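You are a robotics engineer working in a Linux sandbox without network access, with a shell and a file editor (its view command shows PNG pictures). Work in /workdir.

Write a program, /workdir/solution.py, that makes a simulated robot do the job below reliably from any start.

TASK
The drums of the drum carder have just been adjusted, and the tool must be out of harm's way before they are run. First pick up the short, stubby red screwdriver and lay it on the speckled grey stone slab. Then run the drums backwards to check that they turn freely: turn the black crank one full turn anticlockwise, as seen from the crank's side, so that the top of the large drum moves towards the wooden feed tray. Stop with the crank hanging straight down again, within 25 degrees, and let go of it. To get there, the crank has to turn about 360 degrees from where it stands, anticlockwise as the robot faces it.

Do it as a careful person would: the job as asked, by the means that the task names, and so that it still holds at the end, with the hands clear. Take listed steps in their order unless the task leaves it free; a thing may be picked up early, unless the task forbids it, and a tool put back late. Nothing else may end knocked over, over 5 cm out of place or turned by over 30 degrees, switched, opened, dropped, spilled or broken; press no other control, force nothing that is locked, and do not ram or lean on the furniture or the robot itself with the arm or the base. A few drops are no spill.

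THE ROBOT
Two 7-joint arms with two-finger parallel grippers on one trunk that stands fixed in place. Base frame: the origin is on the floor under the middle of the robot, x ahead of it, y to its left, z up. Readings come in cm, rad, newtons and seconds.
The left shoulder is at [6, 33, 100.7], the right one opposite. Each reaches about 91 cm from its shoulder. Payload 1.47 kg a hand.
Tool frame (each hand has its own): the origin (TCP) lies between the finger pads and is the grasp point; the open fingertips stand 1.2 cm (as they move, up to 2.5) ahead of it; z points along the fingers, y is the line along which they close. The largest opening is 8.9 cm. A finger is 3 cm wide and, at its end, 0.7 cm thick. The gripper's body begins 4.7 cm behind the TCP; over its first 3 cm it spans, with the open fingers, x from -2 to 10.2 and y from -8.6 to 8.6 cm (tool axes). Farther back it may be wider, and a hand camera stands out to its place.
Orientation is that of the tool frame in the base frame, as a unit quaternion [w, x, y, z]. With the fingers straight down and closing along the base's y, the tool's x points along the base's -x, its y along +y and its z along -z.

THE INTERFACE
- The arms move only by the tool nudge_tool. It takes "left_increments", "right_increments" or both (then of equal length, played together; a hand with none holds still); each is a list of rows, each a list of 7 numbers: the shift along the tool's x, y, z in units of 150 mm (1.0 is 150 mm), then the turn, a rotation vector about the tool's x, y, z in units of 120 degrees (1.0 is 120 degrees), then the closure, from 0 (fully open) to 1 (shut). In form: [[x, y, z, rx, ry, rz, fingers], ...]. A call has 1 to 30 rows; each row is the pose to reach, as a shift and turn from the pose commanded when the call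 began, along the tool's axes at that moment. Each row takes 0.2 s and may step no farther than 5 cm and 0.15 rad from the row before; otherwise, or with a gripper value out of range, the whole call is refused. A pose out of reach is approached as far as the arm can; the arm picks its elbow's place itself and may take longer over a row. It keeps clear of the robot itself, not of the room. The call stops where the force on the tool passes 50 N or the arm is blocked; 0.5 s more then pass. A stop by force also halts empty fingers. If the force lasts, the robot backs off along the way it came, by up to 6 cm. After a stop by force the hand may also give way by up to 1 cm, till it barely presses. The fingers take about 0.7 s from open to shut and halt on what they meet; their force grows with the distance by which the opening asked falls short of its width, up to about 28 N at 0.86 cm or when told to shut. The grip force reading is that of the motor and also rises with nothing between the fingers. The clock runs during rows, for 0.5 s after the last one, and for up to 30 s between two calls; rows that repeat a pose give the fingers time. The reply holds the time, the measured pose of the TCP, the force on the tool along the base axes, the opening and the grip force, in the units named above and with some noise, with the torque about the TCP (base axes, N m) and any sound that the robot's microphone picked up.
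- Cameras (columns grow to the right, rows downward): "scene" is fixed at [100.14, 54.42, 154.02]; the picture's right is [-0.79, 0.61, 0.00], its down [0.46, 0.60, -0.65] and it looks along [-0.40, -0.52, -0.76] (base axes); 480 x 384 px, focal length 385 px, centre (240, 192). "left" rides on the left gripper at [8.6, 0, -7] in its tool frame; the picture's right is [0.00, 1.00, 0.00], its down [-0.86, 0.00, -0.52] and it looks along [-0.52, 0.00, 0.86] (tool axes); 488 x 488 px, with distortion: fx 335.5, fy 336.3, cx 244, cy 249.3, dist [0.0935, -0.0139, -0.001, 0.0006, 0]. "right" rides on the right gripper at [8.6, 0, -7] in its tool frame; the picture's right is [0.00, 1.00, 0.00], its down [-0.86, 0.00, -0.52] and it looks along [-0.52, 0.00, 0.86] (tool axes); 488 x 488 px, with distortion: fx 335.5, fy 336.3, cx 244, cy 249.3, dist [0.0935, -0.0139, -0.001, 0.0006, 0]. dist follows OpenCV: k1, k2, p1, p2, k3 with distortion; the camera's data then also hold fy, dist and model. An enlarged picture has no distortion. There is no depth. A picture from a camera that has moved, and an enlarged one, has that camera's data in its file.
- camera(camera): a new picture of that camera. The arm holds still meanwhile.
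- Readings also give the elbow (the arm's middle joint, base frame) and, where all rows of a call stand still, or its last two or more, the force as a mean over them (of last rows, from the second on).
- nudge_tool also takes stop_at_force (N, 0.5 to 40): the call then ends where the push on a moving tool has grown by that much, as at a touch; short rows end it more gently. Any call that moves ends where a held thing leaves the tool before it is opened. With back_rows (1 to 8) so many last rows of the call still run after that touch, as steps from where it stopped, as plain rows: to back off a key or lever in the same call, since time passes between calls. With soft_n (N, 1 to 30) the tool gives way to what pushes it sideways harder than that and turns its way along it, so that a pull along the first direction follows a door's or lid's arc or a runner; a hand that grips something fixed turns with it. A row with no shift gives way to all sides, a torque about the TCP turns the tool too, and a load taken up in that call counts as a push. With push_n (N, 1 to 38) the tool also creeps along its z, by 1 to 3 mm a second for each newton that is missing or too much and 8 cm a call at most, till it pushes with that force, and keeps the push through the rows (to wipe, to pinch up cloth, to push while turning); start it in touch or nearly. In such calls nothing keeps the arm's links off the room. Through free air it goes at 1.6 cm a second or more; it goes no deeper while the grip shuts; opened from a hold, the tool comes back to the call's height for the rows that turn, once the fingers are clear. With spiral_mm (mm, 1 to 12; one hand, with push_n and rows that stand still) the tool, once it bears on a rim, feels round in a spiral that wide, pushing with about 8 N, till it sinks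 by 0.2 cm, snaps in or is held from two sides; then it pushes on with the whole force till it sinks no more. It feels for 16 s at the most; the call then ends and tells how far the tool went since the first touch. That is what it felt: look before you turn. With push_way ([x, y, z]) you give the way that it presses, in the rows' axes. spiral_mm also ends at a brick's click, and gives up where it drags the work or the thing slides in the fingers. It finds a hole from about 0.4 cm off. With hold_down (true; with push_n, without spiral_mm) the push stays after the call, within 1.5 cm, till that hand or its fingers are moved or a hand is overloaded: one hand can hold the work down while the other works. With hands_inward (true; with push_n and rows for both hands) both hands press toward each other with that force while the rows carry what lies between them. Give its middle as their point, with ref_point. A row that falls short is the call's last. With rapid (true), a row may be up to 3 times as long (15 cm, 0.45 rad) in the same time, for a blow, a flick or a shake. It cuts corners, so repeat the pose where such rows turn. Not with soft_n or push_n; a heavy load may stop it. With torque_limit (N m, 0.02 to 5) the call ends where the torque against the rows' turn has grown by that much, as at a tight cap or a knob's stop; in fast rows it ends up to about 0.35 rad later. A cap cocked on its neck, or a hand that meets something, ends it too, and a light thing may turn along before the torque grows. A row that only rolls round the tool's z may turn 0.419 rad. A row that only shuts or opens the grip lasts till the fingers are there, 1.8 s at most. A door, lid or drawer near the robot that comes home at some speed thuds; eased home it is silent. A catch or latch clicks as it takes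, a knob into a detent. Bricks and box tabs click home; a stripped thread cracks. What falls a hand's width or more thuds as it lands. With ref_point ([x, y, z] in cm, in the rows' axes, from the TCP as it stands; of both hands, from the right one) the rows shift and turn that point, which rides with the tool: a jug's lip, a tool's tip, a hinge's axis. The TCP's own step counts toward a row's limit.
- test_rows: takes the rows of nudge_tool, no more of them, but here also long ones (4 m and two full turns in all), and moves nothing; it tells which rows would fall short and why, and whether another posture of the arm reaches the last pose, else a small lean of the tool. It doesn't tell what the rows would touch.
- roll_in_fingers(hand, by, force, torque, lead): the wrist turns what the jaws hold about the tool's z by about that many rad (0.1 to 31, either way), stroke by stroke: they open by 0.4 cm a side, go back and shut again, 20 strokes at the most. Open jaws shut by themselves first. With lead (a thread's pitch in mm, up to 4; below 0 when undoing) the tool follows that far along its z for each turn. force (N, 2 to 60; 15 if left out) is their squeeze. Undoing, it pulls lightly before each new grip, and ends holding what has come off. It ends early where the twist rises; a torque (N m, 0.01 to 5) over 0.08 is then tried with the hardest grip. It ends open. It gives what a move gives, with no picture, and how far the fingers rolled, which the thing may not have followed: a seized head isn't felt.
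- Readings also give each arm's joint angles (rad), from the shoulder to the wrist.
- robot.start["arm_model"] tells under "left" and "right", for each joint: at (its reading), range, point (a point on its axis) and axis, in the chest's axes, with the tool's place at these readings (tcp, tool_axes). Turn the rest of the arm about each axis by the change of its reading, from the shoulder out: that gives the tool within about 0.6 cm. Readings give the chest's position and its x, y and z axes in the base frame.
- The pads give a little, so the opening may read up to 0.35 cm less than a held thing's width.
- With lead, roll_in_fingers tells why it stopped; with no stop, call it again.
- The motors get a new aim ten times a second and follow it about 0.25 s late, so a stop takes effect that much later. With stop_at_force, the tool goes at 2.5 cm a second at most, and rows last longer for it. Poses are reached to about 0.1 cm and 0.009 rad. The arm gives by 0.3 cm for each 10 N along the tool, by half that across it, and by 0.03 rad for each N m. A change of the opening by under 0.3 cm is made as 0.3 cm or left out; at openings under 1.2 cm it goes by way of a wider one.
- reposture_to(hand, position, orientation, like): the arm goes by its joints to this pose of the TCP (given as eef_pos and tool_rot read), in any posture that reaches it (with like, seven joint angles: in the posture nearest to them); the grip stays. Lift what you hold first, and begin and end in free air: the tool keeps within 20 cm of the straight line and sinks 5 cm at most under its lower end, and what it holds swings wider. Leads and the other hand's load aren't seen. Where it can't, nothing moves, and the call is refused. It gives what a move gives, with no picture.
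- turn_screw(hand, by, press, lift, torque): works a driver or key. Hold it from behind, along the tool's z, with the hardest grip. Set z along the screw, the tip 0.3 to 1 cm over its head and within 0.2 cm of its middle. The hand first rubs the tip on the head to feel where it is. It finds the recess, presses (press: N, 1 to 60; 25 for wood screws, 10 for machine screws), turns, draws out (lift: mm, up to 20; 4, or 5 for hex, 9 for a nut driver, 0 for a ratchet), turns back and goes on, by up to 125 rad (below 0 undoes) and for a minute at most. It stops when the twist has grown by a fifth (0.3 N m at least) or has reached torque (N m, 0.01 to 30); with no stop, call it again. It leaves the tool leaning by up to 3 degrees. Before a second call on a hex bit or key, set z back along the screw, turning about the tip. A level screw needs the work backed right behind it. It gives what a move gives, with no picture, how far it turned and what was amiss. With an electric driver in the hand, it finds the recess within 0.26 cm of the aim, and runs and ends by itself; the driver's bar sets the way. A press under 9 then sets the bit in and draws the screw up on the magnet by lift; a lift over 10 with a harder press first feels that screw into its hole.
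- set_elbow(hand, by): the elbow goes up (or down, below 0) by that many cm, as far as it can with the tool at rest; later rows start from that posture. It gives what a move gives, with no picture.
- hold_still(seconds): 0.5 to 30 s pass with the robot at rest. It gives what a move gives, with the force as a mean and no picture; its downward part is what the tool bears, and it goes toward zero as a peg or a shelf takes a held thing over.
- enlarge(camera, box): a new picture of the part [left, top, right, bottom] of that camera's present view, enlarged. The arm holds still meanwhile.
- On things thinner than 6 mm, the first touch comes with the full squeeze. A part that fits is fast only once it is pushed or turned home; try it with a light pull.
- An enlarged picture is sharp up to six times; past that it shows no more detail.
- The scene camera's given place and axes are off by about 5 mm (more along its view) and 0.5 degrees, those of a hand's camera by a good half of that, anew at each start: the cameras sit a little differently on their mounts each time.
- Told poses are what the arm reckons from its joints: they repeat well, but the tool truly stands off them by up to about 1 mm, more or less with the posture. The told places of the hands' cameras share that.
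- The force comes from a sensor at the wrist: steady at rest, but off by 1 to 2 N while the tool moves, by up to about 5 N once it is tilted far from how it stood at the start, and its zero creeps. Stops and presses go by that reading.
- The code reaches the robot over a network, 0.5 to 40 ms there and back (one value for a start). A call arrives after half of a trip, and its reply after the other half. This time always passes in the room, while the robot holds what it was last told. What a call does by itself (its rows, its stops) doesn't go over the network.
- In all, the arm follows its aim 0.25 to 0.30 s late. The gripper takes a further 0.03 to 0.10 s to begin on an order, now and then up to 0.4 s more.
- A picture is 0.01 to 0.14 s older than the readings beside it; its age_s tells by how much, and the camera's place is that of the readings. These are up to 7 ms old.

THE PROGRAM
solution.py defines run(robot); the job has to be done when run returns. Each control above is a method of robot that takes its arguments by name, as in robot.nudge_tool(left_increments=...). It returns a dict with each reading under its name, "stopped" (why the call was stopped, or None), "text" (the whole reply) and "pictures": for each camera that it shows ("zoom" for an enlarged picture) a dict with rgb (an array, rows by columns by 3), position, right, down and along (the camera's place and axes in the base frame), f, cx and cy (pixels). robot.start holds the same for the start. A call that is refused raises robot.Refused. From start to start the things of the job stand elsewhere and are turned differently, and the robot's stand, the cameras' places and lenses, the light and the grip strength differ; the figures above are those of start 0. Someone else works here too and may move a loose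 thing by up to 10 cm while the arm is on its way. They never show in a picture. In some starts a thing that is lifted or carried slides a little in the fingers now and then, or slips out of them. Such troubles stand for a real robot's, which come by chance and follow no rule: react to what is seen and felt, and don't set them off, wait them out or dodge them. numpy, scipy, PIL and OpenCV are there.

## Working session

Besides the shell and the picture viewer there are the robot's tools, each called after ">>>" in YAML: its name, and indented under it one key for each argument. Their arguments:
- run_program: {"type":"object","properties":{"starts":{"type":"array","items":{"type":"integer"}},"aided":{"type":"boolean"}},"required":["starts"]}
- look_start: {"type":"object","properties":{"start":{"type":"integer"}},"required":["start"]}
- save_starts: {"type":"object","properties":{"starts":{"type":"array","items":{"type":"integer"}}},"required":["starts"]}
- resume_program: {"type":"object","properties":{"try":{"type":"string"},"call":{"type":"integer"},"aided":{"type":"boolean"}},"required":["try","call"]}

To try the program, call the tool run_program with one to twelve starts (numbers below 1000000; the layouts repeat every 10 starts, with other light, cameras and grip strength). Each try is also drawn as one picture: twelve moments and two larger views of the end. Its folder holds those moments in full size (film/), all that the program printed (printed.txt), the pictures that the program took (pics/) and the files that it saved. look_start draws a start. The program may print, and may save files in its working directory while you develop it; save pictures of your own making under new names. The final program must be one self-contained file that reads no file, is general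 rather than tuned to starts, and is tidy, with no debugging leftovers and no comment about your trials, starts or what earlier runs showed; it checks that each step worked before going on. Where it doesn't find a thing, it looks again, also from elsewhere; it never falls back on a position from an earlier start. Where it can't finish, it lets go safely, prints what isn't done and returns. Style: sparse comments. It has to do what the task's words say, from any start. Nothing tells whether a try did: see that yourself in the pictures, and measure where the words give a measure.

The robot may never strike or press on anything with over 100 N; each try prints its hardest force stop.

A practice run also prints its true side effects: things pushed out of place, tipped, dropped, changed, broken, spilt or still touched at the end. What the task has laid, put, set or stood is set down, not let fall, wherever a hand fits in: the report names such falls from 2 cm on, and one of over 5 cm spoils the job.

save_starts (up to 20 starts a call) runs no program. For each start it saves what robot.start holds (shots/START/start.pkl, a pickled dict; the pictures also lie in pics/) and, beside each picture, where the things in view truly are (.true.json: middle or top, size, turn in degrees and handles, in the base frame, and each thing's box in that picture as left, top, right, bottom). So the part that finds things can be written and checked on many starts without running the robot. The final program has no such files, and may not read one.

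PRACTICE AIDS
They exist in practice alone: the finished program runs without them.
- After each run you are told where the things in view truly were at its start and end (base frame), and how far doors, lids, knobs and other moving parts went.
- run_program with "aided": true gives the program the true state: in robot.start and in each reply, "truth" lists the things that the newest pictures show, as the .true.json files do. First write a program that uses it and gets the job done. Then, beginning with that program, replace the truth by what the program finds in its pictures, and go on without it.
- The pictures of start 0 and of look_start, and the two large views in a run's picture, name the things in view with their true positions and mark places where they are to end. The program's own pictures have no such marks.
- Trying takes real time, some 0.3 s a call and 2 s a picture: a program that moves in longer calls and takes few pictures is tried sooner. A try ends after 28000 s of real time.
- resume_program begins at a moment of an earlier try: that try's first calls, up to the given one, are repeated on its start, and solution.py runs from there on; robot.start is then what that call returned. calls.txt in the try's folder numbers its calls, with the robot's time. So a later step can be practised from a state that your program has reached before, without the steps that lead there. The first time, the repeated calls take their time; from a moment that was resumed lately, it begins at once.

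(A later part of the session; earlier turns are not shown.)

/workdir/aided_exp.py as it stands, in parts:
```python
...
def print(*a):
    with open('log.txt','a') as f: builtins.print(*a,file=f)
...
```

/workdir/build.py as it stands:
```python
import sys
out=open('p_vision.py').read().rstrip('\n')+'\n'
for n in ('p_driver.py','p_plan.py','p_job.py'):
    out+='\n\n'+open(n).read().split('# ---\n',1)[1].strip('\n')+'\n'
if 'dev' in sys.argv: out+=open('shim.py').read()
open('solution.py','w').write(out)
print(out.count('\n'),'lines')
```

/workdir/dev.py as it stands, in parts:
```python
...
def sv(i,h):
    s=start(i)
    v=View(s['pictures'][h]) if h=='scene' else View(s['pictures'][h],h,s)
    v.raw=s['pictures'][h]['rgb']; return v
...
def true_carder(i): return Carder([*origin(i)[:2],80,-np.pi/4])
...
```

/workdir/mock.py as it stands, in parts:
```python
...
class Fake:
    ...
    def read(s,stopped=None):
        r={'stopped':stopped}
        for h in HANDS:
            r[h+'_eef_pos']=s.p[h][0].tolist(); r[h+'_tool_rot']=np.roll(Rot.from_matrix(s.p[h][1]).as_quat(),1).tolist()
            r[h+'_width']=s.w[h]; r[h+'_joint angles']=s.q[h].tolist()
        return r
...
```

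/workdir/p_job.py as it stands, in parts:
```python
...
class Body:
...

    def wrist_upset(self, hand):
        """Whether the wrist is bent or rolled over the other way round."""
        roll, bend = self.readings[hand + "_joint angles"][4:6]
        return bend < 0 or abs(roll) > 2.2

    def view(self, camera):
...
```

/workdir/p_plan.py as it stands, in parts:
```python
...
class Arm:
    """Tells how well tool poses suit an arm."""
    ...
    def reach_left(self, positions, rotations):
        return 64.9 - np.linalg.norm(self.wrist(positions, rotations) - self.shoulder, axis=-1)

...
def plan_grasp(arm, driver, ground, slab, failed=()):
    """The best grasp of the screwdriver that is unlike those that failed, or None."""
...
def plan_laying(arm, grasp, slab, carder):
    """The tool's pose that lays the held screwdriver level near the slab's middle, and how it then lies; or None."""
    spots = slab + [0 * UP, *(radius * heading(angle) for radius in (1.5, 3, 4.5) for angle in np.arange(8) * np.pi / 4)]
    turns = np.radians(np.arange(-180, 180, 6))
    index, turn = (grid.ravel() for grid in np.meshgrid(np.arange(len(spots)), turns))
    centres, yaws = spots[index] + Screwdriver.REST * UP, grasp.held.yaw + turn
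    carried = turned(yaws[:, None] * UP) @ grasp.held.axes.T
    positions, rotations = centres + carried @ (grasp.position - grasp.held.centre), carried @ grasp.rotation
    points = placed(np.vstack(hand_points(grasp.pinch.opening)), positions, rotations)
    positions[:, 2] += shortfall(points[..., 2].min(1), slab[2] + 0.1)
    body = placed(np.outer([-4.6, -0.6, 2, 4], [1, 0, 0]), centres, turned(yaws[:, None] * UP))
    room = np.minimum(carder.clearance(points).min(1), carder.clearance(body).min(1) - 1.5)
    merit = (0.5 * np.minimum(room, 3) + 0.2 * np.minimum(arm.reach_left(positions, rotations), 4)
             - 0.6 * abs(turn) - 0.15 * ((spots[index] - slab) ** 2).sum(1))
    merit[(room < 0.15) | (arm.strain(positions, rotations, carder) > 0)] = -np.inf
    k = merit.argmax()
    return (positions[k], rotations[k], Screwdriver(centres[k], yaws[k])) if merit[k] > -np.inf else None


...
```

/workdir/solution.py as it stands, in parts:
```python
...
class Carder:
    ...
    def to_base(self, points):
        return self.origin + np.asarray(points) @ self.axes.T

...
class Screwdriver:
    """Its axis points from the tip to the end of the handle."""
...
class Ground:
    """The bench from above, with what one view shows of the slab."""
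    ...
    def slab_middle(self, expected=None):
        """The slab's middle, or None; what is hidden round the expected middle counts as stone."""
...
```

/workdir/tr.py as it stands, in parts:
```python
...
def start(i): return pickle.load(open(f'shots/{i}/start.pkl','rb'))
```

```bash
cd /workdir && for f in runs/025_start*/stress.txt; do echo $f; cat $f; done
```

```text
runs/025_start2/stress.txt
23 24.6 grasp (array([ 61.1, -15.8,   0.3]), np.float64(0.42))
   at [ 0.3  0.9  0.5  1.5  0.3 -0.3 -0.9]
   carried [-1.   0.6  1.   2.7 -0.4 -0.8 -0.8] turn 0 off [0. 0.] t 4.6
   down True [-0.8  0.7  0.9  2.7 -0.4 -0.8 -0.9]
   out [-1.6  0.3  1.5  2.9 -0.8 -0.7 -0.4]
   parked [-1.9  0.3  2.2  1.6 -0.3  1.5  0.2]
24.6 23 grasp (array([47.7, 15.9,  0. ]), np.float64(0.33))
   at [-2.3 -1.   2.5  1.1  1.4  0.7 -0.9]
   carried [-2.1  0.   2.3  2.5  1.6  0.6 -1.8] turn 0 off [0. 0.] t 6.4
   down True [-2.2 -0.1  2.4  2.5  1.7  0.6 -1.9]
   out [-2.3  0.3  2.4  2.6  1.2  0.5 -1.5]
   parked [-2.4  0.2  2.5  1.6 -0.1  1.5  0.1]
22.3 22.5 grasp (array([39.5, 13.5, -0. ]), np.float64(0.37))
   at [-2.4 -0.9  2.6  1.1  1.1  0.8 -0.8]
   carried [-2.2 -0.   2.4  2.4  1.3  0.6 -1.6] turn 0 off [0. 0.] t 5.5
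   down True [-2.2 -0.1  2.4  2.4  1.4  0.6 -1.7]
   out [-2.3  0.2  2.4  2.5  0.8  0.6 -1.3]
   parked [-2.5  0.2  2.6  1.6 -0.1  1.5  0.1]
24.6 24.8 grasp (array([ 57.7, -15.6,  -0.1]), np.float64(0.45))
   at [-2.2 -0.9  2.7  1.2  1.6  0.2 -1.6]
   carried [-2.2  0.   2.5  2.5  2.5  0.4 -3.1] turn 0 off [0. 0.] t 6.5
   down True [-1.9 -0.1  2.2  2.6  2.5  0.6 -3. ]
   out [-0.5 -0.6  0.9  2.8  2.2  0.7 -2.4]
   parked [-1.2 -0.3  0.9  1.6  0.3  1.5 -0.3]
23.5 21.7 grasp (array([39.5, 21. , 12.4]), np.float64(0.14))
runs/025_start5/stress.txt
23 24.6 grasp (array([ 61. , -15.4,   0.7]), np.float64(0.43))
   at [ 0.3  0.9  0.5  1.5  0.3 -0.3 -0.9]
   carried [-1.   0.6  1.1  2.9 -0.3 -0.8 -0.9] turn 1 off [0. 0.] t 6.3
   down True [-0.9  0.7  1.   2.8 -0.3 -0.9 -1. ]
   out [-1.1 -0.1  1.   2.9 -1.  -1.   0. ]
   parked [ 1.3 -0.4 -1.   1.6 -0.4  1.5  0.3]
24.6 23 grasp (array([47.5, 15.7,  0. ]), np.float64(0.33))
   at [ 3.1 -1.2 -2.1  1.2 -0.8  0.4  0.1]
   carried [ 1.7 -0.7 -1.7  2.7 -1.  -0.1  0.2] turn 0 off [0. 0.] t 6.6
   down True [ 1.9 -0.7 -2.   2.7 -1.  -0.2  0.1]
   out [ 1.3 -1.1 -1.4  2.7 -1.   0.3  0. ]
   parked [ 1.4 -0.5 -1.   1.6 -0.5  1.6  0.4]
22.3 22.5 grasp (array([39.4, 13.4, -0. ]), np.float64(0.37))
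   at [ 3.1 -1.2 -2.   1.1 -0.8  0.7  0.1]
   carried [ 1.7 -0.9 -1.6  2.6 -0.9  0.3  0.1] turn 0 off [0. 0.] t 5.8
   down True [ 1.8 -0.8 -1.8  2.6 -1.   0.2  0.1]
   out [ 1.4 -1.  -1.3  2.6 -0.8  0.5 -0. ]
   parked [ 1.4 -0.5 -1.   1.6 -0.5  1.6  0.3]
24.6 24.8 grasp (array([ 57.9, -15.9,  -0.3]), np.float64(0.44))
   at [ 3.1 -1.1 -2.2  1.3 -1.9  0.3  0.8]
   carried [ 1.7 -0.9 -1.6  2.6 -2.7  0.4  1.4] turn 0 off [0. 0.] t 7.7
   down True [ 1.7 -1.  -1.7  2.6 -2.9  0.4  1.4]
   out [ 1.2 -0.8 -1.2  2.8 -2.5  0.2  1.3]
   parked [ 1.4 -0.4 -1.   1.6 -0.4  1.6  0.3]
23.5 21.7 grasp (array([38.7, 20.2, 12.2]), np.float64(0.12))
runs/025_start6/stress.txt
23 24.6 grasp (array([ 59.2, -18. ,   0. ]), np.float64(0.41))
   at [ 0.3  0.8  0.3  1.5  0.2 -0.3 -0.8]
   carried [-0.8  0.3  0.9  3.  -0.5 -1.  -0.6] turn 0 off [0. 0.] t 6.8
   down True [-0.7  0.5  0.8  3.  -0.4 -1.1 -0.8]
   out [-0.7  0.3  0.7  3.  -0.5 -1.  -0.6]
   parked [ 1.  -0.3 -0.8  1.6 -0.2  1.5  0.2]
24.6 23 grasp (array([47.5, 15.8,  0. ]), np.float64(0.33))
   at [ 0.8  0.9 -0.4  1.1  1.3  0.6 -0.9]
   carried [ 0.8 -0.3 -0.5  2.7  1.6  0.4 -1.8] turn 0 off [0. 0.] t 6.2
   down True [ 0.8 -0.2 -0.5  2.7  1.8  0.5 -2.1]
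   out [ 0.5 -0.6 -0.4  2.8  1.   0.5 -1.4]
   parked [-0.  -0.2  0.   1.6  0.   1.5 -0. ]
22.3 22.5 grasp (array([39.5, 13.4, -0.1]), np.float64(0.37))
   at [ 0.3  0.9  0.3  1.1  0.3  0.6 -0.5]
   carried [-0.4 -0.3  0.6  2.7  1.4  0.7 -1.6] turn 0 off [0. 0.] t 7.0
   down True [-0.4 -0.2  0.6  2.7  1.5  0.6 -1.8]
   out [-0.4 -0.5  0.4  2.7  1.2  0.9 -1.5]
   parked [-0.9 -0.2  0.7  1.6  0.2  1.5 -0.1]
24.6 24.8 grasp (array([ 57.6, -15.6,   0. ]), np.float64(0.45))
   at [ 0.4  0.9  0.   1.3 -0.9 -0.1  0.5]
   carried [ 1.   0.2 -1.   3.  -0.6 -1.1 -0.1] turn 0 off [0. 0.] t 7.7
   down True [ 0.9  0.5 -0.8  2.9 -0.6 -1.3 -0.1]
   out [-0.2 -0.4  0.   3.2 -1.  -0.8  0. ]
      reposture from [ 51.2  32.3 117.6] [ 0.   0.4 -0.1  0.8 -3.1 -1.6  3.1]
   parked [-0.  -0.2  0.   1.6  0.   1.5  0. ]
23.5 21.7 grasp (array([ 48.2,   0.9, -24.3]), np.float64(0.46))
   at [ 0.2  1.   0.4  1.   0.5  0.7 -1.2]
   carried [-0.4 -0.1  0.4  2.6  1.3  0.9 -2.2] turn -24 off [0. 0.] t 7.2
   down True [-0.4 -0.   0.4  2.6  1.4  0.8 -2.3]
   out [-0.5 -0.3  0.3  2.6  1.1  1.1 -2.1]
   parked [-0.8 -0.2  0.7  1.6  0.2  1.5 -0.1]
```

```bash
cd /workdir && python3 - <<'E'
s=open('p_job.py').read()
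def rep(a,b):
    global s
    assert s.count(a)>=1,a
    s=s.replace(a,b)
rep('''    def wrist_upset(self, hand):
        """Whether the wrist is bent or rolled over the other way round."""
        roll, bend = self.readings[hand + "_joint angles"][4:6]
        return bend < 0 or abs(roll) > 2.2
''','''    def contorted(self, hand):
        """Whether the wrist is bent backwards or a link is rolled far round."""
        joints = np.array(self.readings[hand + "_joint angles"])
        return joints[5] < 0 or abs(joints[0:5:2]).max() > 2.2
''')
rep('wrist_upset','contorted')
open('p_job.py','w').write(s)
s=open('p_plan.py').read()
rep('''    merit = (0.5 * np.minimum(room, 3) + 0.2 * np.minimum(arm.reach_left(positions, rotations), 4)
''','''    reach_left = arm.reach_left(positions, rotations)
    merit = (0.5 * np.minimum(room, 3) + 0.2 * np.minimum(reach_left, 4) - 0.15 * np.maximum(reach_left - 35, 0)
''')
open('p_plan.py','w').write(s)
E
python3 build.py && cat > t40.py <<'E'
import os; os.environ['OMP_NUM_THREADS']='1'; os.environ['OPENBLAS_NUM_THREADS']='1'
from dev import start, sv, true_carder
from p_job import *
for i in (6,5,2,7):
  s=start(i); c=true_carder(i); G=Ground(sv(i,'scene'),c); slab=G.slab_middle(); arm=Arm('left',s)
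  for a,b in ((15.4,23.3),(21,23.6),(24.6,23),(23,24.6)):
    d=Screwdriver(c.to_base([a,b,5.93]),np.radians(-45))
    g=plan_grasp(arm,d,G,slab); p,R,laid=plan_laying(arm,g,slab,c)
    print(i,a,b,np.degrees(g.shape[1:]).round(),'turn',round(np.degrees(laid.yaw-d.yaw)),'off',(laid.centre-slab)[:2].round(1),'left',arm.reach_left(p,R).round(1))
E
python3 t40.py; python3 build.py && cat exp4.py >> solution.py
```

```text
1248 lines
6 15.4 23.3 [20.  5. -1.] turn -13 off [0. 0.] left 35.2
6 21 23.6 [34.  4. -0.] turn -30 off [0. 0.] left 34.8
6 24.6 23 [49. 13. -0.] turn -30 off [0. 0.] left 33.4
6 23 24.6 [ 61. -14.  -0.] turn -48 off [0. 0.] left 32.8
5 15.4 23.3 [19.  5. -0.] turn 0 off [0. 0.] left 32.2
5 21 23.6 [34.  4. -0.] turn -12 off [0. 0.] left 34.9
5 24.6 23 [49. 14.  0.] turn -18 off [0. 0.] left 33.7
5 23 24.6 [ 59. -15.  -3.] turn -39 off [0. 0.] left 33.0
2 15.4 23.3 [19.  5.  0.] turn 0 off [0. 0.] left 28.9
2 21 23.6 [34.  4.  0.] turn 0 off [0. 0.] left 34.1
2 24.6 23 [49. 14. -0.] turn -6 off [0. 0.] left 34.3
2 23 24.6 [ 59. -15.  -3.] turn -27 off [0. 0.] left 34.1
7 15.4 23.3 [19.  5. -0.] turn 0 off [0. 0.] left 29.7
7 21 23.6 [34.  4. -0.] turn 0 off [0. 0.] left 34.6
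7 24.6 23 [49. 14. -0.] turn -6 off [0. 0.] left 34.3
7 23 24.6 [ 57. -14.  -3.] turn -27 off [0. 0.] left 34.2
1248 lines
```

>>> run_program:
  starts: [6,5]
  aided: true

```text
start 6: the program ran to its end; ended at 153 s after 53 calls; force stops 0; side effects: none; picture: runs/026_start6/film.png
truly, at the start (base frame, cm): stubby screwdriver middle [73.2, -9.9, 85.9], turned 135.0 degrees; granite slab middle [47.1, 14.2, 80.8], turned -42.0 degrees; crank middle [45.2, -15.7, 87.0], turned to 0.0 degrees (shut 0.0, open 360.0); crank side rear block screw middle [46.7, -20.1, 93.2], turned to -0.0 degrees (shut 0.0, open 360.0); crank side bearing block middle [48.0, -18.7, 91.1], slid to -0.08 (shut -0.2, open 0.4); crank side front block screw middle [51.9, -14.9, 93.2], turned to -0.0 degrees (shut 0.0, open 360.0); yellow hold-down lever middle [39.6, -29.7, 88.8], turned to 0.0 degrees (shut 0.0, open 90.0); hold-down jaw middle [41.5, -27.7, 87.9], slid to -0.01 (shut -0.1, open 0.2); rear cap screw middle [56.5, -10.3, 92.9], turned to -0.0 degrees (shut 0.0, open 360.0); fibre guard middle [57.8, -11.4, 92.9], slid to 0.0 (shut 0.0, open 0.8); fibre guard screw middle [57.8, -11.5, 92.8], turned to -0.0 degrees (shut 0.0, open 360.0); large drum middle [57.6, -27.5, 90.0], turned to 0.0 degrees (shut 0.0, open 360.0); crank grip middle [40.5, -12.9, 79.8], turned to 0.0 degrees (shut 0.0, open 360.0); drum carder middle [63.8, -21.8, 87.7], turned 135.0 degrees; small drum middle [68.2, -18.7, 88.9], turned to 0.0 degrees (shut 0.0, open 360.0); ink pad middle [29.0, 26.9, 80.8], turned 135.0 degrees
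truly, at the end (base frame, cm): stubby screwdriver middle [73.2, -9.9, 85.9], turned 135.0 degrees; granite slab middle [47.1, 14.2, 80.8], turned -42.0 degrees; crank middle [45.2, -15.7, 87.0], turned to 0.0 degrees (shut 0.0, open 360.0); crank side rear block screw middle [46.7, -20.1, 93.2], turned to -0.0 degrees (shut 0.0, open 360.0); pulley side rear block screw middle [65.7, -39.0, 93.2], turned to -0.0 degrees (shut 0.0, open 360.0); large drum middle [57.6, -27.5, 90.0], turned to 0.0 degrees (shut 0.0, open 360.0); crank side front block screw middle [51.9, -14.9, 93.2], turned to -0.0 degrees (shut 0.0, open 360.0); crank side bearing block middle [48.0, -18.7, 91.1], slid to -0.08 (shut -0.2, open 0.4); pulley side bearing block middle [66.9, -37.7, 91.1], slid to 0.01 (shut -0.2, open 0.4); yellow hold-down lever middle [39.6, -29.7, 88.8], turned to 0.0 degrees (shut 0.0, open 90.0); hold-down jaw middle [41.5, -27.7, 87.9], slid to -0.01 (shut -0.1, open 0.2); fibre guard middle [57.8, -11.4, 92.9], slid to 0.0 (shut 0.0, open 0.8); fibre guard screw middle [57.8, -11.5, 92.8], turned to -0.0 degrees (shut 0.0, open 360.0); rear cap screw middle [56.5, -10.3, 92.9], turned to -0.0 degrees (shut 0.0, open 360.0); small drum middle [68.2, -18.7, 88.9], turned to 0.0 degrees (shut 0.0, open 360.0); drum carder middle [63.8, -21.8, 87.7], turned 135.0 degrees
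truly, parts that move: crank turns from 0 (shut) to 360 (open) degrees: 0 at the start, 0 to 0 on the way, 0 at the end; crank side rear block screw turns from 0 (shut) to 360 (open) degrees: -0 at the start, -0 to -0 on the way, -0 at the end; crank side bearing block slides from -2 (shut) to 4 (open) mm: -0.8 at the start, -0.8 to -0.8 on the way, -0.8 at the end; crank side front block screw turns from 0 (shut) to 360 (open) degrees: -0 at the start, -0 to -0 on the way, -0 at the end; yellow hold-down lever turns from 0 (shut) to 90 (open) degrees: 0 at the start, 0 to 0 on the way, 0 at the end; hold-down jaw slides from -1 (shut) to 2 (open) mm: -0.1 at the start, -0.1 to -0.1 on the way, -0.1 at the end; rear cap screw turns from 0 (shut) to 360 (open) degrees: -0 at the start, -0 to -0 on the way, -0 at the end; fibre guard slides from 0 (shut) to 8 (open) mm: 0 at the start, 0 to 0 on the way, 0 at the end

start 5: the program ran to its end; ended at 112 s after 40 calls; force stops 0; side effects: none; picture: runs/026_start5/film.png
truly, at the start (base frame, cm): stubby screwdriver middle [73.2, -9.9, 85.9], turned 135.0 degrees; granite slab middle [50.2, 12.0, 80.8], turned 138.0 degrees; crank middle [45.2, -15.7, 87.0], turned to 0.0 degrees (shut 0.0, open 360.0); crank side rear block screw middle [46.7, -20.1, 93.2], turned to -0.0 degrees (shut 0.0, open 360.0); yellow hold-down lever middle [39.6, -29.7, 88.8], turned to 0.0 degrees (shut 0.0, open 90.0); crank side bearing block middle [48.0, -18.7, 91.1], slid to -0.08 (shut -0.2, open 0.4); hold-down jaw middle [41.5, -27.7, 87.9], slid to -0.01 (shut -0.1, open 0.2); crank side front block screw middle [51.9, -14.9, 93.2], turned to -0.0 degrees (shut 0.0, open 360.0); large drum middle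 [57.6, -27.5, 90.0], turned to 0.0 degrees (shut 0.0, open 360.0); front cap screw middle [61.2, -5.4, 92.9], turned to -0.0 degrees (shut 0.0, open 360.0); fibre guard middle [57.8, -11.4, 92.9], slid to 0.0 (shut 0.0, open 0.8); ink pad middle [29.0, 26.9, 80.8], turned 135.0 degrees; sponge middle [44.5, 38.9, 81.6]; crank grip middle [40.5, -12.9, 79.8], turned to 0.0 degrees (shut 0.0, open 360.0); drum carder middle [63.8, -21.8, 87.7], turned 135.0 degrees; small drum middle [68.2, -18.7, 88.9], turned to 0.0 degrees (shut 0.0, open 360.0)
truly, at the end (base frame, cm): stubby screwdriver middle [73.2, -9.9, 85.9], turned 135.0 degrees; granite slab middle [50.2, 12.0, 80.8], turned 138.0 degrees; crank middle [45.2, -15.7, 87.0], turned to 0.0 degrees (shut 0.0, open 360.0); pulley side rear block screw middle [65.7, -39.0, 93.2], turned to -0.0 degrees (shut 0.0, open 360.0); large drum middle [57.6, -27.5, 90.0], turned to 0.0 degrees (shut 0.0, open 360.0); crank side bearing block middle [48.0, -18.7, 91.1], slid to -0.08 (shut -0.2, open 0.4); pulley side bearing block middle [66.9, -37.7, 91.1], slid to 0.01 (shut -0.2, open 0.4); yellow hold-down lever middle [39.6, -29.7, 88.8], turned to 0.0 degrees (shut 0.0, open 90.0); hold-down jaw middle [41.5, -27.7, 87.9], slid to -0.01 (shut -0.1, open 0.2); fibre guard middle [57.8, -11.4, 92.9], slid to 0.0 (shut 0.0, open 0.8); fibre guard screw middle [57.8, -11.5, 92.8], turned to -0.0 degrees (shut 0.0, open 360.0); rear cap screw middle [56.5, -10.3, 92.9], turned to -0.0 degrees (shut 0.0, open 360.0); small drum middle [68.2, -18.7, 88.9], turned to 0.0 degrees (shut 0.0, open 360.0); drum carder middle [63.8, -21.8, 87.7], turned 135.0 degrees; sponge middle [44.5, 38.9, 81.6]; front cap screw middle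 [61.2, -5.4, 92.9], turned to -0.0 degrees (shut 0.0, open 360.0)
truly, parts that move: crank turns from 0 (shut) to 360 (open) degrees: 0 at the start, 0 to 0 on the way, 0 at the end; crank side rear block screw turns from 0 (shut) to 360 (open) degrees: -0 at the start, -0 to -0 on the way, -0 at the end; yellow hold-down lever turns from 0 (shut) to 90 (open) degrees: 0 at the start, 0 to 0 on the way, 0 at the end; crank side bearing block slides from -2 (shut) to 4 (open) mm: -0.8 at the start, -0.8 to -0.8 on the way, -0.8 at the end; hold-down jaw slides from -1 (shut) to 2 (open) mm: -0.1 at the start, -0.1 to -0.1 on the way, -0.1 at the end; crank side front block screw turns from 0 (shut) to 360 (open) degrees: -0 at the start, -0 to -0 on the way, -0 at the end; large drum turns from 0 (shut) to 360 (open) degrees: 0 at the start, 0 to 0 on the way, 0 at the end; front cap screw turns from 0 (shut) to 360 (open) degrees: -0 at the start, -0 to -0 on the way, -0 at the end
```

```bash
cd /workdir && for f in runs/026_start*/stress.txt; do echo $f; cat $f; done
```

```text
runs/026_start5/stress.txt
23 24.6 grasp (array([ 61. , -15.4,   0.7]), np.float64(0.43))
   at [ 0.3  0.9  0.5  1.5  0.3 -0.3 -0.9]
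   carried [-1.5  1.2  1.4  2.6 -0.4  0.1 -1.5] turn -29 off [0. 0.] t 6.8
   down True [-1.4  1.2  1.3  2.6 -0.4  0.1 -1.6]
   out [-1.8  1.2  1.6  2.7 -0.3  0.4 -1.5]
      reposture from [ 52.1  33.  118.7] [-2.2  0.2  2.4  1.6 -0.2  1.5  0.1]
   parked [-0.  -0.2  0.   1.6  0.   1.5  0. ]
24.6 23 grasp (array([47.5, 15.7,  0. ]), np.float64(0.33))
   at [ 0.3  0.9  0.4  1.2  0.4  0.4 -0.5]
   carried [-1.2  0.   1.3  2.4  1.3  0.8 -1.8] turn -18 off [0. 0.] t 5.6
   down True [-1.1  0.3  1.2  2.5  1.2  0.6 -1.9]
   out [-1.3 -0.3  1.1  2.4  1.3  1.2 -1.8]
   parked [-1.6 -0.6  1.   1.6  0.7  1.7 -0.5]
22.3 22.5 grasp (array([39.4, 13.4, -0. ]), np.float64(0.37))
   at [-2.2 -1.1  2.1  1.   1.5  1.1 -0.8]
   carried [-1.3 -0.3  1.4  2.4  1.3  0.9 -1.7] turn -12 off [0. 0.] t 5.8
   down True [-1.6 -0.3  1.8  2.4  1.4  0.9 -1.8]
   out [-1.2 -0.4  1.1  2.4  1.2  1.2 -1.7]
   parked [-1.6 -0.6  1.   1.6  0.6  1.7 -0.5]
24.6 24.8 grasp (array([ 57.9, -15.9,  -0.3]), np.float64(0.44))
   at [-1.9 -1.2  2.   1.3  2.   0.5 -1.5]
   carried [-1.2  0.2  1.3  2.5  1.4  0.8 -2.7] turn -36 off [0. 0.] t 7.0
   down True [-1.1  0.4  1.2  2.5  1.4  0.6 -2.8]
   out [-1.3 -0.3  1.1  2.5  1.4  1.4 -2.6]
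   parked [-1.8 -0.8  1.   1.6  0.8  1.8 -0.6]
23.5 21.7 grasp (array([38.7, 20.2, 12.2]), np.float64(0.12))
runs/026_start6/stress.txt
23 24.6 grasp (array([ 59.2, -18. ,   0. ]), np.float64(0.41))
   at [ 0.4  0.8  0.3  1.5  0.2 -0.3 -0.8]
   carried [-1.6  1.3  1.4  2.6 -0.4  0.5 -1.6] turn -42 off [0. 0.] t 6.7
   down True [-1.6  1.3  1.4  2.6 -0.5  0.4 -1.7]
   out [-1.9  1.3  1.6  2.6 -0.4  0.7 -1.6]
      reposture from [ 52.   32.9 118.7] [-2.2  0.2  2.4  1.6 -0.2  1.5  0.2]
   parked [-0.  -0.2  0.   1.6  0.   1.5  0. ]
24.6 23 grasp (array([47.5, 15.8,  0. ]), np.float64(0.33))
   at [ 0.3  0.9  0.4  1.2  0.4  0.4 -0.5]
   carried [-0.8 -0.   0.8  2.5  1.1  1.  -1.9] turn -30 off [0. 0.] t 7.3
   down True [-0.8  0.1  0.8  2.5  1.1  0.9 -2. ]
   out [-0.9 -0.1  0.7  2.4  1.   1.2 -1.9]
   parked [-1.3 -0.4  1.   1.6  0.4  1.5 -0.3]
22.3 22.5 grasp (array([39.5, 13.4, -0.1]), np.float64(0.37))
   at [-2.3 -1.   2.4  1.   1.3  0.9 -0.8]
   carried [-2.1  0.1  2.2  2.5  0.9  0.8 -1.7] turn -24 off [0. 0.] t 6.3
   down True [-2.1 -0.   2.2  2.5  1.1  0.9 -1.9]
   out [-2.2  0.3  2.2  2.4  0.6  0.9 -1.5]
      reposture from [ 52.1  33.1 118.7] [-2.4  0.2  2.5  1.6 -0.1  1.5  0.1]
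   parked [ 0.  -0.2 -0.   1.6 -0.   1.5  0. ]
24.6 24.8 grasp (array([ 57.6, -15.6,   0. ]), np.float64(0.45))
   at [ 0.5  0.8  0.1  1.5 -0.  -0.2 -0.4]
   carried [-1.6  1.3  1.5  2.5 -0.5  0.5 -1.6] turn -48 off [0. 0.] t 8.0
   down True [-1.6  1.3  1.4  2.5 -0.5  0.5 -1.6]
   out [-1.8  1.3  1.7  2.5 -0.4  0.8 -1.6]
      reposture from [ 52.   32.9 118.7] [-2.1  0.3  2.3  1.6 -0.2  1.5  0.2]
   parked [-0.  -0.2  0.   1.6  0.   1.5 -0. ]
23.5 21.7 grasp (array([ 48.2,   0.9, -24.3]), np.float64(0.46))
   at [ 0.2  1.   0.4  1.   0.5  0.7 -1.2]
   carried [-0.4 -0.   0.4  2.4  1.1  1.  -2.3] turn -36 off [0. 0.] t 7.8
   down True [-0.4  0.1  0.4  2.5  1.1  0.9 -2.3]
   out [-0.5 -0.1  0.3  2.4  1.   1.2 -2.2]
   parked [-0.7 -0.2  0.6  1.6  0.1  1.5 -0.1]
```

```bash
cd /workdir && python3 build.py && wc -l solution.py && awk 'length>125' solution.py | wc -l && grep -n "#" solution.py | head -80 && python3 -c "import solution" && ls
```

```text
1248 lines
1248 solution.py
0
480:            grain[light > np.log(240)] = 60  # glare wipes out the speckles
665:    # The screwdriver swings into line with the pads as they close.
845:        # Twists are counted as the last joint is wound, so that the tool never turns through its stop.
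aided_exp.py
build.py
dev.py
exp1.py
exp2.py
exp3.py
exp4.py
geo.py
kin.py
lib0.py
mock.py
mock2.py
p_driver.py
p_job.py
p_job_v1.py
p_job_v2.py
p_plan.py
p_plan_v1.py
p_plan_v2.py
p_vision.py
pics
runs
shim.py
shots
solution.py
solution_v2.py
start0
summ.py
t1.py
t10.py
t11.py
t12.py
t13.py
t14.py
t15.py
t16.py
t17.py
t18.py
t19.py
t2.py
t20.py
t21.py
t22.py
t23.py
t24.py
t25.py
t26.py
t27.py
t28.py
t29.py
t3.py
t30.py
t31.py
t32.py
t33.py
t34.py
t35.py
t36.py
t37.py
t38.py
t39.py
t4.py
t40.py
t5.py
t6.py
t7.py
t8.py
t9.py
tr.py
v
vis.py
```

```bash
cd /workdir && sed -n 1,420p solution.py
```

```text
import copy
from contextlib import suppress
from dataclasses import dataclass
from functools import lru_cache
from itertools import product
from operator import itemgetter

import cv2
import numpy as np
from scipy.ndimage import gaussian_filter1d, map_coordinates
from scipy.optimize import least_squares
from scipy.spatial.transform import Rotation as Rot

UP = np.array([0.0, 0.0, 1.0])
HANDS = ("left", "right")
OPEN = 8.88
BENCH_HEIGHT = 80.0
rng = np.random.default_rng(0)


def unit(v):
    return v / np.linalg.norm(v, axis=-1, keepdims=True)


def heading(angle):
    return np.array([np.cos(angle), np.sin(angle), 0.0])


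def turned(rotation_vector):
    return Rot.from_rotvec(rotation_vector).as_matrix()


def wrapped(angle):
    return (angle + np.pi) % (2 * np.pi) - np.pi


def tool_pose(readings, hand):
    w, x, y, z = readings[hand + "_tool_rot"]
    return np.array(readings[hand + "_eef_pos"], float), Rot.from_quat([x, y, z, w]).as_matrix()


def tip_ahead(opening):
    """How far the fingertips stand ahead of the TCP."""
    return np.sqrt(5.5 ** 2 - (opening / 2 - 0.9) ** 2) - 3.0


def lattice(*spans, gap=0.7):
    """Points along the edges of a box."""
    lines = [np.linspace(low, high, int(np.ceil((high - low) / gap)) + 1) for low, high in spans]
    points = np.stack(np.meshgrid(*lines), -1).reshape(-1, 3)
    return points[np.sum([np.isin(points[:, k], spans[k]) for k in range(3)], 0) >= 2]


def finger_points(opening):
    """The finger on the side of +y with its link, in the tool frame."""
    face, tip = opening / 2, tip_ahead(opening)
    swing = np.arcsin((face - 0.9) / 5.5) + 0.41
    knuckle = [3.5 + 5.7 * np.sin(swing), 5.7 * np.cos(swing) - 9.35]
    link = np.vstack([np.linspace([face + 1.5, tip - 4], knuckle, 8), np.linspace(knuckle, [4.5, -9], 5)])
    return np.vstack([lattice((-1.55, 1.55), (face, face + 0.72), (tip - 4, tip)),
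                      lattice((-0.9, 0.9), (face + 1.4, face + 1.4), (tip - 4, tip - 0.9)),
                      lattice((-1.5, 1.5), (face + 1.5, face + 1.5), (tip - 5.2, tip - 4)),
                      np.insert(link, 0, 0.8, axis=1), np.insert(link, 0, -0.8, axis=1)])


def sample(image, pixels):
    grid = pixels.reshape(len(pixels), -1, 2).astype(np.float32)
    values = cv2.remap(image, grid, None, cv2.INTER_LINEAR, borderMode=cv2.BORDER_REPLICATE)
    return values.reshape(pixels.shape[:-1] + image.shape[2:])


class View:
    """A picture with its camera; a hand's picture also knows where the fingers are."""

    def __init__(self, picture, hand=None, readings=None):
        self.log = np.log(cv2.GaussianBlur(picture["rgb"].astype(np.float32), (0, 0), 0.7) + 12)
        self.told = np.array(picture["position"], float), np.column_stack([picture[k] for k in ("right", "down", "along")])
        self.eye, self.axes = self.told
        self.focal = np.array([picture["f"], picture.get("fy", picture["f"])])
        self.centre = np.array([picture["cx"], picture["cy"]]) - 0.5
        self.dist = np.array(picture.get("dist", np.zeros(5)), float)
        self.hand = hand
        if hand:
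            self.position, self.rotation = tool_pose(readings, hand)
            self.opening = readings[hand + "_width"]

    def mounted(self, mount):
        """The same picture with its camera shifted and turned on the hand."""
        view = copy.copy(self)
        view.eye = self.told[0] + self.rotation @ mount[:3]
        view.axes = turned(self.rotation @ mount[3:]) @ self.told[1]
        return view

    def project(self, points):
        seen = (points - self.eye) @ self.axes
        depth = np.maximum(seen[..., 2], 0.5)
        x, y = seen[..., 0] / depth, seen[..., 1] / depth
        k1, k2, p1, p2, k3 = self.dist
        r2 = np.minimum(x * x + y * y, 2.0)
        gain = 1 + r2 * (k1 + r2 * (k2 + r2 * k3))
        bent = np.stack([x * gain + 2 * p1 * x * y + p2 * (r2 + 2 * x * x),
                         y * gain + p1 * (r2 + 2 * y * y) + 2 * p2 * x * y], -1)
        return bent * self.focal + self.centre

    def rays(self, pixels):
        flat = cv2.undistortPoints(((pixels - self.centre) / self.focal)[:, None], np.eye(3), self.dist)[:, 0]
        return unit(np.column_stack([flat, np.ones(len(flat))])) @ self.axes.T

    def on_level(self, pixels, height):
        rays = self.rays(pixels)
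        return self.eye + rays * ((height - self.eye[2]) / np.minimum(rays[:, 2:], -1e-3))

    def inside(self, pixels):
        return np.all((pixels >= 2) & (pixels <= np.array(self.log.shape[1::-1]) - 3), -1)

    def shows(self, pixels):
        """Whether these pixels are in the picture and not behind the fingers."""
        hidden = np.zeros(self.log.shape[:2], np.uint8)
        for side in (-1, 1) if self.hand else ():
            finger = (finger_points(self.opening) * [1.1, 1, 1] + [0, -0.1, 0.1]) * [1, side, 1]
            corners = self.project(finger @ self.rotation.T + self.position).astype(np.int32)
            cv2.fillConvexPoly(hidden, cv2.convexHull(corners), 1)
        return self.inside(pixels) & (sample(hidden, pixels) == 0)

    def finger_edges(self):
        face, tip = self.opening / 2, tip_ahead(self.opening) - 0.1
        edges = pieces([((1, face, tip), (-1, face, tip)), ((-1.5, face, tip - 0.6), (-1.5, face, tip - 2.4)),
                        ((1.5, face + 0.7, tip - 0.5), (1.5, face + 0.7, tip - 1.2))], 0.5)
        return np.vstack([edges, edges * [1, -1, 1]]) @ self.rotation.T + self.position


def chain(*corners):
    return list(zip(corners[:-1], corners[1:]))


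def pieces(segments, length):
    """Cuts line segments into pieces of about that length."""
    cut = []
    for start, end in np.array(segments, float):
        cut += chain(*np.linspace(start, end, max(2, round(np.linalg.norm(end - start) / length) + 1)))
    return np.array(cut)


class EdgeFit:
    """Fits parameters so that outline(parameters), a list of pieces in pixels per view, lies on edges."""

    def __init__(self, outline, views, spread):
        self.outline, self.views, self.spread = outline, views, np.array(spread, float)

    def measure(self, parameters, reach):
        """Edge strength beside each piece per half pixel, and how each parameter moves the piece."""
        here = self.outline(parameters)
        ends = np.concatenate(here)
        normals = unit((ends[:, 1] - ends[:, 0])[:, ::-1] * [1, -1] + 1e-9)
        moved = np.array([np.concatenate(self.outline(parameters + step)) for step in np.diag(self.spread / 100)])
        slopes = 100 * ((moved - ends).mean(2) * normals).sum(-1)
        reach = reach(np.linalg.norm(slopes, axis=0).max())
        along = np.linspace(0.06, 0.94, 9)[:, None, None]
        across = np.arange(-2 * reach - 2, 2 * reach + 3)[:, None] / 2 * normals[:, None, None]
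        spots = ends[:, None, :1] * (1 - along) + ends[:, None, 1:] * along + across
        groups = np.split(spots, np.cumsum([len(part) for part in here])[:-1])
        colours = np.concatenate([sample(v.log, g).mean(1) for v, g in zip(self.views, groups) if len(g)])
        step = np.linalg.norm(colours[:, 4:] - colours[:, :-4], axis=-1)
        return step / (step + 0.3), slopes, reach

    def search(self, guess):
        best = np.array(guess, float)
        for stage in (1.0, 0.35):
            strength, slopes, reach = self.measure(best, lambda sway: int(np.clip(3 * stage * sway, 6, 90)))
            shift, scale, rows = 0 * best, np.eye(len(best)) * stage, np.arange(len(strength))
            for count in (3000, 600, 400, 300, 300, 300):
                blur = np.clip(0.5 * np.median(np.linalg.norm(scale @ slopes, axis=0)), 0.7, 8)
                trials = shift + np.vstack([0 * shift, rng.normal(size=(count, len(best))) @ scale])
                places = np.clip(np.rint(2 * (trials @ slopes + reach)), 0, 4 * reach).astype(int)
                score = gaussian_filter1d(strength, blur, axis=1)[rows, places].mean(1)
                score -= 0.01 * (((best - guess) / self.spread + trials) ** 2).sum(1)
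                elite = trials[np.argsort(-score)[:24]]
                shift, scale = elite[0], np.linalg.cholesky(np.cov(elite.T) + 0.1 * scale.T @ scale).T
            best = best + shift * self.spread
        return best

    def settle(self, guess, expected):
        """The nearest best fit, and the share of the pieces that lie on an edge there."""
        best = np.array(guess, float)
        for window in (4, 4, 3, 2, 2):
            strength, slopes, reach = self.measure(best, lambda sway: 7)
            offsets = np.arange(-2 * reach, 2 * reach + 1) / 2
            peaks = np.argmax(strength * np.exp(-0.5 * (offsets / window) ** 2), 1)
            around = strength ** 4 * np.exp(-0.5 * (offsets - offsets[peaks, None]) ** 2) + 1e-12
            gaps, sure = around @ offsets / around.sum(1), strength[np.arange(len(peaks)), peaks]
            shift = 0 * best
            for _ in range(4):
                weights = sure / (1 + ((gaps - shift @ slopes) / (0.4 * window)) ** 2)
                shift = np.linalg.solve((slopes * weights) @ slopes.T + np.eye(len(best)),
                                        slopes @ (weights * gaps) + (expected - best) / self.spread)
            best = best + shift * self.spread
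        return best, float(np.mean((sure > 0.2) & (np.abs(gaps) < 1.5)))


def box_distance(points, low, high):
    beyond = np.maximum(np.subtract(low, points), points - high)
    return np.linalg.norm(np.maximum(beyond, 0), axis=-1) + np.minimum(beyond.max(-1), 0)


def drum_distance(points, start, end, middle, radius):
    beyond = np.stack([np.linalg.norm(points[..., 1:] - middle, axis=-1) - radius,
                       np.maximum(start - points[..., 0], points[..., 0] - end)], -1)
    return np.linalg.norm(np.maximum(beyond, 0), axis=-1) + np.minimum(beyond.max(-1), 0)


def arc(along, middle, radius, angles):
    angles = np.radians(angles)
    return np.column_stack([0 * angles + along, middle[0] + radius * np.sin(angles),
                            middle[1] + radius * np.cos(angles)])


class Carder:
    """Its frame starts at bench height under the crank's hub: x along the drums, y toward the tray."""

    TRAY_FLOOR, CRANK_RADIUS = 4.6, 10.38
    LARGE, SMALL = (0, 10), (13.6, 8.9)
    EDGES = pieces(
        chain((2.95, 20, 9.25), (2.95, 23.55, 6.55), (2.95, 28.1, 6.55), (31.3, 28.1, 6.55), (31.3, 23.5, 6.55))
        + chain((4.45, 24, 6.55), (4.45, 26.6, 6.55), (29.55, 26.6, 6.55), (29.55, 23.5, 6.55))
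        + chain((2.95, -11.7, 7), (2.95, -11.7, 4.05), (2.95, 28.1, 4.05), (31.3, 28.1, 4.05), (31.3, 28.1, 6.55))
        + chain((2.95, -7.5, 9.25), (2.95, -7.5, 12.9), (2.95, 6.15, 12.9), (2.95, 6.15, 9.25), (2.95, 9, 9.25))
        + chain((2.95, 10.8, 12.4), (2.95, 19.65, 12.4), (2.95, 19.65, 9.25), (2.95, 10.8, 9.25))
        + chain((4.45, -7.5, 12.9), (4.45, 6.15, 12.9))
        + chain(*arc(5.05, LARGE, 8.4, np.linspace(-75, 75, 13)))
        + chain(*arc(28.4, (13.6, 9.3), 8.35, np.linspace(0, 115, 11))), 1.5)

    def __init__(self, place):
        self.place = np.array(place, float)
        self.origin, self.axes = self.place[:3], turned(self.place[3] * UP)

    def to_base(self, points):
        return self.origin + np.asarray(points) @ self.axes.T

    def to_own(self, points):
        return (points - self.origin) @ self.axes

    @classmethod
    def distance(cls, points):
        """From points in its frame to its walls and drums."""
        ramp = np.minimum(points[..., 2] - 6.55, (points[..., 1:] - [20, 9.25]) @ [0.605, 0.796])
        walls = [np.maximum(box_distance(points, (x, -11.7, 0), (x + 1.6, 28.1, 9.25)), ramp) for x in (2.95, 29.6)]
        return np.min(walls + [
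            box_distance(points, (3, 26.6, 4), (31.2, 28.1, 6.55)),
            box_distance(points, (2.95, -7.5, 9), (4.45, 6.15, 12.9)),
            box_distance(points, (2.95, 9.8, 9), (4.9, 19.65, 12.4)),
            box_distance(points, (-1.5, -3, -1.5), (2, 1.6, 11.6)),
            drum_distance(points, 5.2, 28, cls.LARGE, 8.4), drum_distance(points, 7, 27, cls.LARGE, 9.8),
            drum_distance(points, 5.2, 28, cls.SMALL, 4.4), drum_distance(points, 28, 29, cls.SMALL, 8.4)], 0)

    @classmethod
    @lru_cache
    def distance_grid(cls):
        return cls.distance(np.moveaxis(np.mgrid[-14:44:0.4, -20:42:0.4, -2:30:0.4], 0, -1).astype(np.float32))

    def clearance(self, points):
        cells = (self.to_own(points) - [-14, -20, -2]) / 0.4
        return map_coordinates(self.distance_grid(), np.moveaxis(cells, -1, 0), order=1, mode="nearest")

    def covers(self, points):
        x, y, _ = np.moveaxis(self.to_own(points), -1, 0)
        return (x > 2.95) & (x < 31.3) & (y > -11.7) & (y < 28.1)

    def crank_point(self, angle, along, radius=CRANK_RADIUS):
        return self.to_base(arc(along, self.LARGE, -radius, np.degrees(np.atleast_1d(angle))))

    def visible_edges(self, view):
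        middles = self.EDGES.mean(1)
        sight = middles[:, None] + unit(self.to_own(view.eye) - middles)[:, None] * np.r_[0.4:4:0.3, 4:35][:, None]
        floor = box_distance(sight, (3, 0, 4.05), (31.2, 28, self.TRAY_FLOOR))
        free = np.minimum(self.distance(sight), floor).min(1) > -0.12
        return self.EDGES[free & view.shows(view.project(self.to_base(self.EDGES))).all(1)]


def guess_carders(view):
    """Places where the colours fit grey drums behind a pale wooden tray, the best first."""
    warmth = view.log[..., 0] - view.log[..., 2]
    light = view.log.mean(-1) - np.median(view.log.mean(-1))
    grey = np.exp(-((warmth + 0.05) / 0.25) ** 2 - (light / 0.8) ** 2)
    pale = np.exp(-((warmth - 0.6) / 0.35) ** 2) * np.clip(2.5 * light, 0, 1)
    wood = np.exp(-((warmth - 0.85) / 0.4) ** 2)
    parts = [
        (grey, np.vstack([arc(x, Carder.LARGE, 9.5, np.arange(-20, 61, 20)) for x in (8, 14, 20, 26)])),
        (grey, np.vstack([arc(x, Carder.SMALL, 4, np.array([0, 45])) for x in (8, 14, 20, 26)])),
        (pale, [(x, y, 6) for x in (4, 9, 15, 21, 26, 30) for y in (24, 27)]),
        (wood, [(3, y, 6.5) for y in range(-10, 27, 4)] + list(arc(28, Carder.SMALL, 7, np.arange(0, 91, 30))))]
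    parts = [(cv2.GaussianBlur(image, (0, 0), 2), np.array(points, float)) for image, points in parts]

    def score(places):
        total = 0
        for image, points in parts:
            pixels = view.project(places[:, None, :3] + points @ turned(-places[:, 3:] * UP))
            total += np.log(np.where(view.inside(pixels), sample(image, pixels), 0.15).mean(1) + 0.05)
        return total

    places = np.stack(np.meshgrid(np.arange(28, 80, 2.5), np.arange(-45, 35, 2.5), [BENCH_HEIGHT],
                                  np.radians(np.arange(-110, 81, 7.5))), -1).reshape(-1, 4)
    ranked = places[np.argsort(-score(places))]
    for _ in range(3):
        near = ranked[0] + rng.normal(size=(1500, 4)) * [1.5, 1.5, 0, 0.07]
        yield Carder(near[np.argsort(-score(near))[:15]].mean(0))
        ranked = ranked[np.linalg.norm((ranked - ranked[0]) * [1, 1, 0, 20], axis=1) > 5]


def find_mount(view):
    """How a hand's camera sits off its told place, going by the fingers' edges."""
    edges = view.finger_edges()
    fit = EdgeFit(lambda shift: [view.mounted(np.r_[shift, 0, 0, 0]).project(edges)], [view], [0.35] * 3)
    return np.r_[fit.search(np.zeros(3)), 0, 0, 0]


def fit_carder(carder, mounts, views, doubt):
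    """Fits the carder and both cameras' mounts to the hands' views; also gives the share of edges found."""
    views = [view.mounted(mounts[view.hand]) for view in views]
    edges = [carder.visible_edges(view) for view in views]
    if sum(map(len, edges)) < 20:
        return carder, mounts, 0.0
    place = EdgeFit(lambda p: [v.project(Carder(p).to_base(e)) for v, e in zip(views, edges)],
                    views, [doubt, doubt, 0.25, 0.03 * doubt]).search(carder.place)
    edges = [Carder(place).visible_edges(view) for view in views]
    fingers = [view.finger_edges() for view in views]

    def outline(p):
        return [view.mounted(p[4:10] if view.hand == "left" else p[10:]).project(np.vstack([Carder(p[:4]).to_base(e), f]))
                for view, e, f in zip(views, edges, fingers)]

    fit = EdgeFit(outline, views, [2, 2, 0.5, 0.05] + 2 * ([0.25] * 3 + [0.005] * 3))
    best, found = fit.settle(np.r_[place, mounts["left"], mounts["right"]], np.r_[place, np.zeros(12)])
    return Carder(best[:4]), {"left": best[4:10], "right": best[10:]}, found


def scattered(carders, spread, rounds):
    """The carders, then copies of them that are shifted and turned at random."""
    for turn, carder in product(range(rounds), carders):
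        yield Carder(carder.place + (turn > 0) * spread * rng.normal(size=4) * [1, 1, 0.05, 0.015])


def best_fit(fits):
    """The first fit that finds nearly all edges, else the best of them."""
    tried = []
    for fit in fits:
        tried.append(fit)
        if fit[2] > 0.95:
            break
    return max(tried, key=itemgetter(2))


class Screwdriver:
    """Its axis points from the tip to the end of the handle."""

    REST = 1.33
    TIP, COLLAR, END = -4.85, -0.95, 4.66
    HANDLE = np.array([(COLLAR, 0.75), (-0.42, 1.29), (-0.3, 1.29), (0.33, 0.92), (0.82, 0.92), (1.9, 1.33),
                       (3.95, 1.33), (END, 1.0)]).T

    def __init__(self, centre, yaw, pitch=0.0):
        self.centre, self.yaw, self.pitch = np.array(centre, float), yaw, pitch
        self.axes = turned(yaw * UP) @ turned([0, -pitch, 0])
        self.axis = self.axes[:, 0]

    def at(self, along):
        return self.centre + np.multiply.outer(along, self.axis)

    def handle_distance(self, points):
        along, side, up = np.moveaxis((points - self.centre) @ self.axes, -1, 0)
        off = np.maximum(abs(side), 0.5 * abs(side) + 0.866 * abs(up)) - np.interp(along, *self.HANDLE)
        return np.maximum(off, np.maximum(self.COLLAR - along, along - self.END))

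    def distance(self, points):
        """From these points to the whole screwdriver, with its corners rounded out."""
        along = np.clip((points - self.centre) @ self.axis, self.TIP, self.END)
        radius = np.interp(along, [-1.4, -0.85, -0.4, 0.3, 0.8, 1.8], [0.3, 1.5, 1.5, 1.1, 1.1, 1.55])
        return np.linalg.norm(points - self.at(along), axis=-1) - radius

    def surface(self):
        ring = arc(0, (0, 0), 1.4, np.arange(0, 360, 45)) @ self.axes.T
        return np.vstack([self.at(np.linspace(self.TIP, self.COLLAR, 4))] + [self.at(x) + ring for x in (-0.4, 2, self.END)])

    def gap_to(self, other):
        ends = np.array([self.TIP, self.END])
        return np.linalg.norm(self.at(ends) - other.at(ends), axis=1).max()


def redness(colours):
    return colours @ np.array([1, -1.5, 0.5], np.float32)


def red_outlines(view):
    """Outlines of the patches that have the handle's brick red."""
    red = redness(view.log)
    mask = morphed(red > 0.3, cv2.MORPH_OPEN, 1).astype(np.uint8)
    outlines = []
    for contour in cv2.findContours(mask, cv2.RETR_EXTERNAL, cv2.CHAIN_APPROX_NONE)[0]:
        if cv2.contourArea(contour) > 30:
            patch = cv2.fillPoly(0 * mask, [contour], 1) > 0
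            if np.median(red[patch]) < 0.73 and np.median(view.log[patch, 0]) > 4.2:
                outlines.append(contour[:, 0].astype(float))
    return outlines


def outline_rays(view, outline):
    """Rays through the part of an outline that nothing cuts off, set on the edge to a fraction of a pixel."""
    outward = unit(np.roll(outline, 3, 0) - np.roll(outline, -3, 0) + 1e-9)[:, ::-1] * [1, -1]
    outward *= np.sign(((outline - outline.mean(0)) * outward).sum())
    colours = np.exp(sample(view.log, outline[:, None] + np.linspace(-2, 3.5, 12)[:, None] * outward[:, None]))
    change = colours[:, :1] - colours[:, -1:]
    share = np.clip(((colours - colours[:, -1:]) * change).sum(-1) / ((change ** 2).sum(-1) + 1), 0, 1)
    edge = outline + (share.sum(1, keepdims=True) / 2 - 2.25) * outward
    free = view.shows(edge + 2 * outward)
    return view.rays(edge[free][::max(1, len(outline) // 90)]) if free.mean() > 0.55 else None


def fit_handle(view, outline, ground):
    """The screwdriver whose handle has this outline, and how badly it fits."""
    level = ground.height(view.on_level(outline, ground.bench + 4).mean(0)) + Screwdriver.REST
    level = ground.height(view.on_level(outline, level).mean(0)) + Screwdriver.REST
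```

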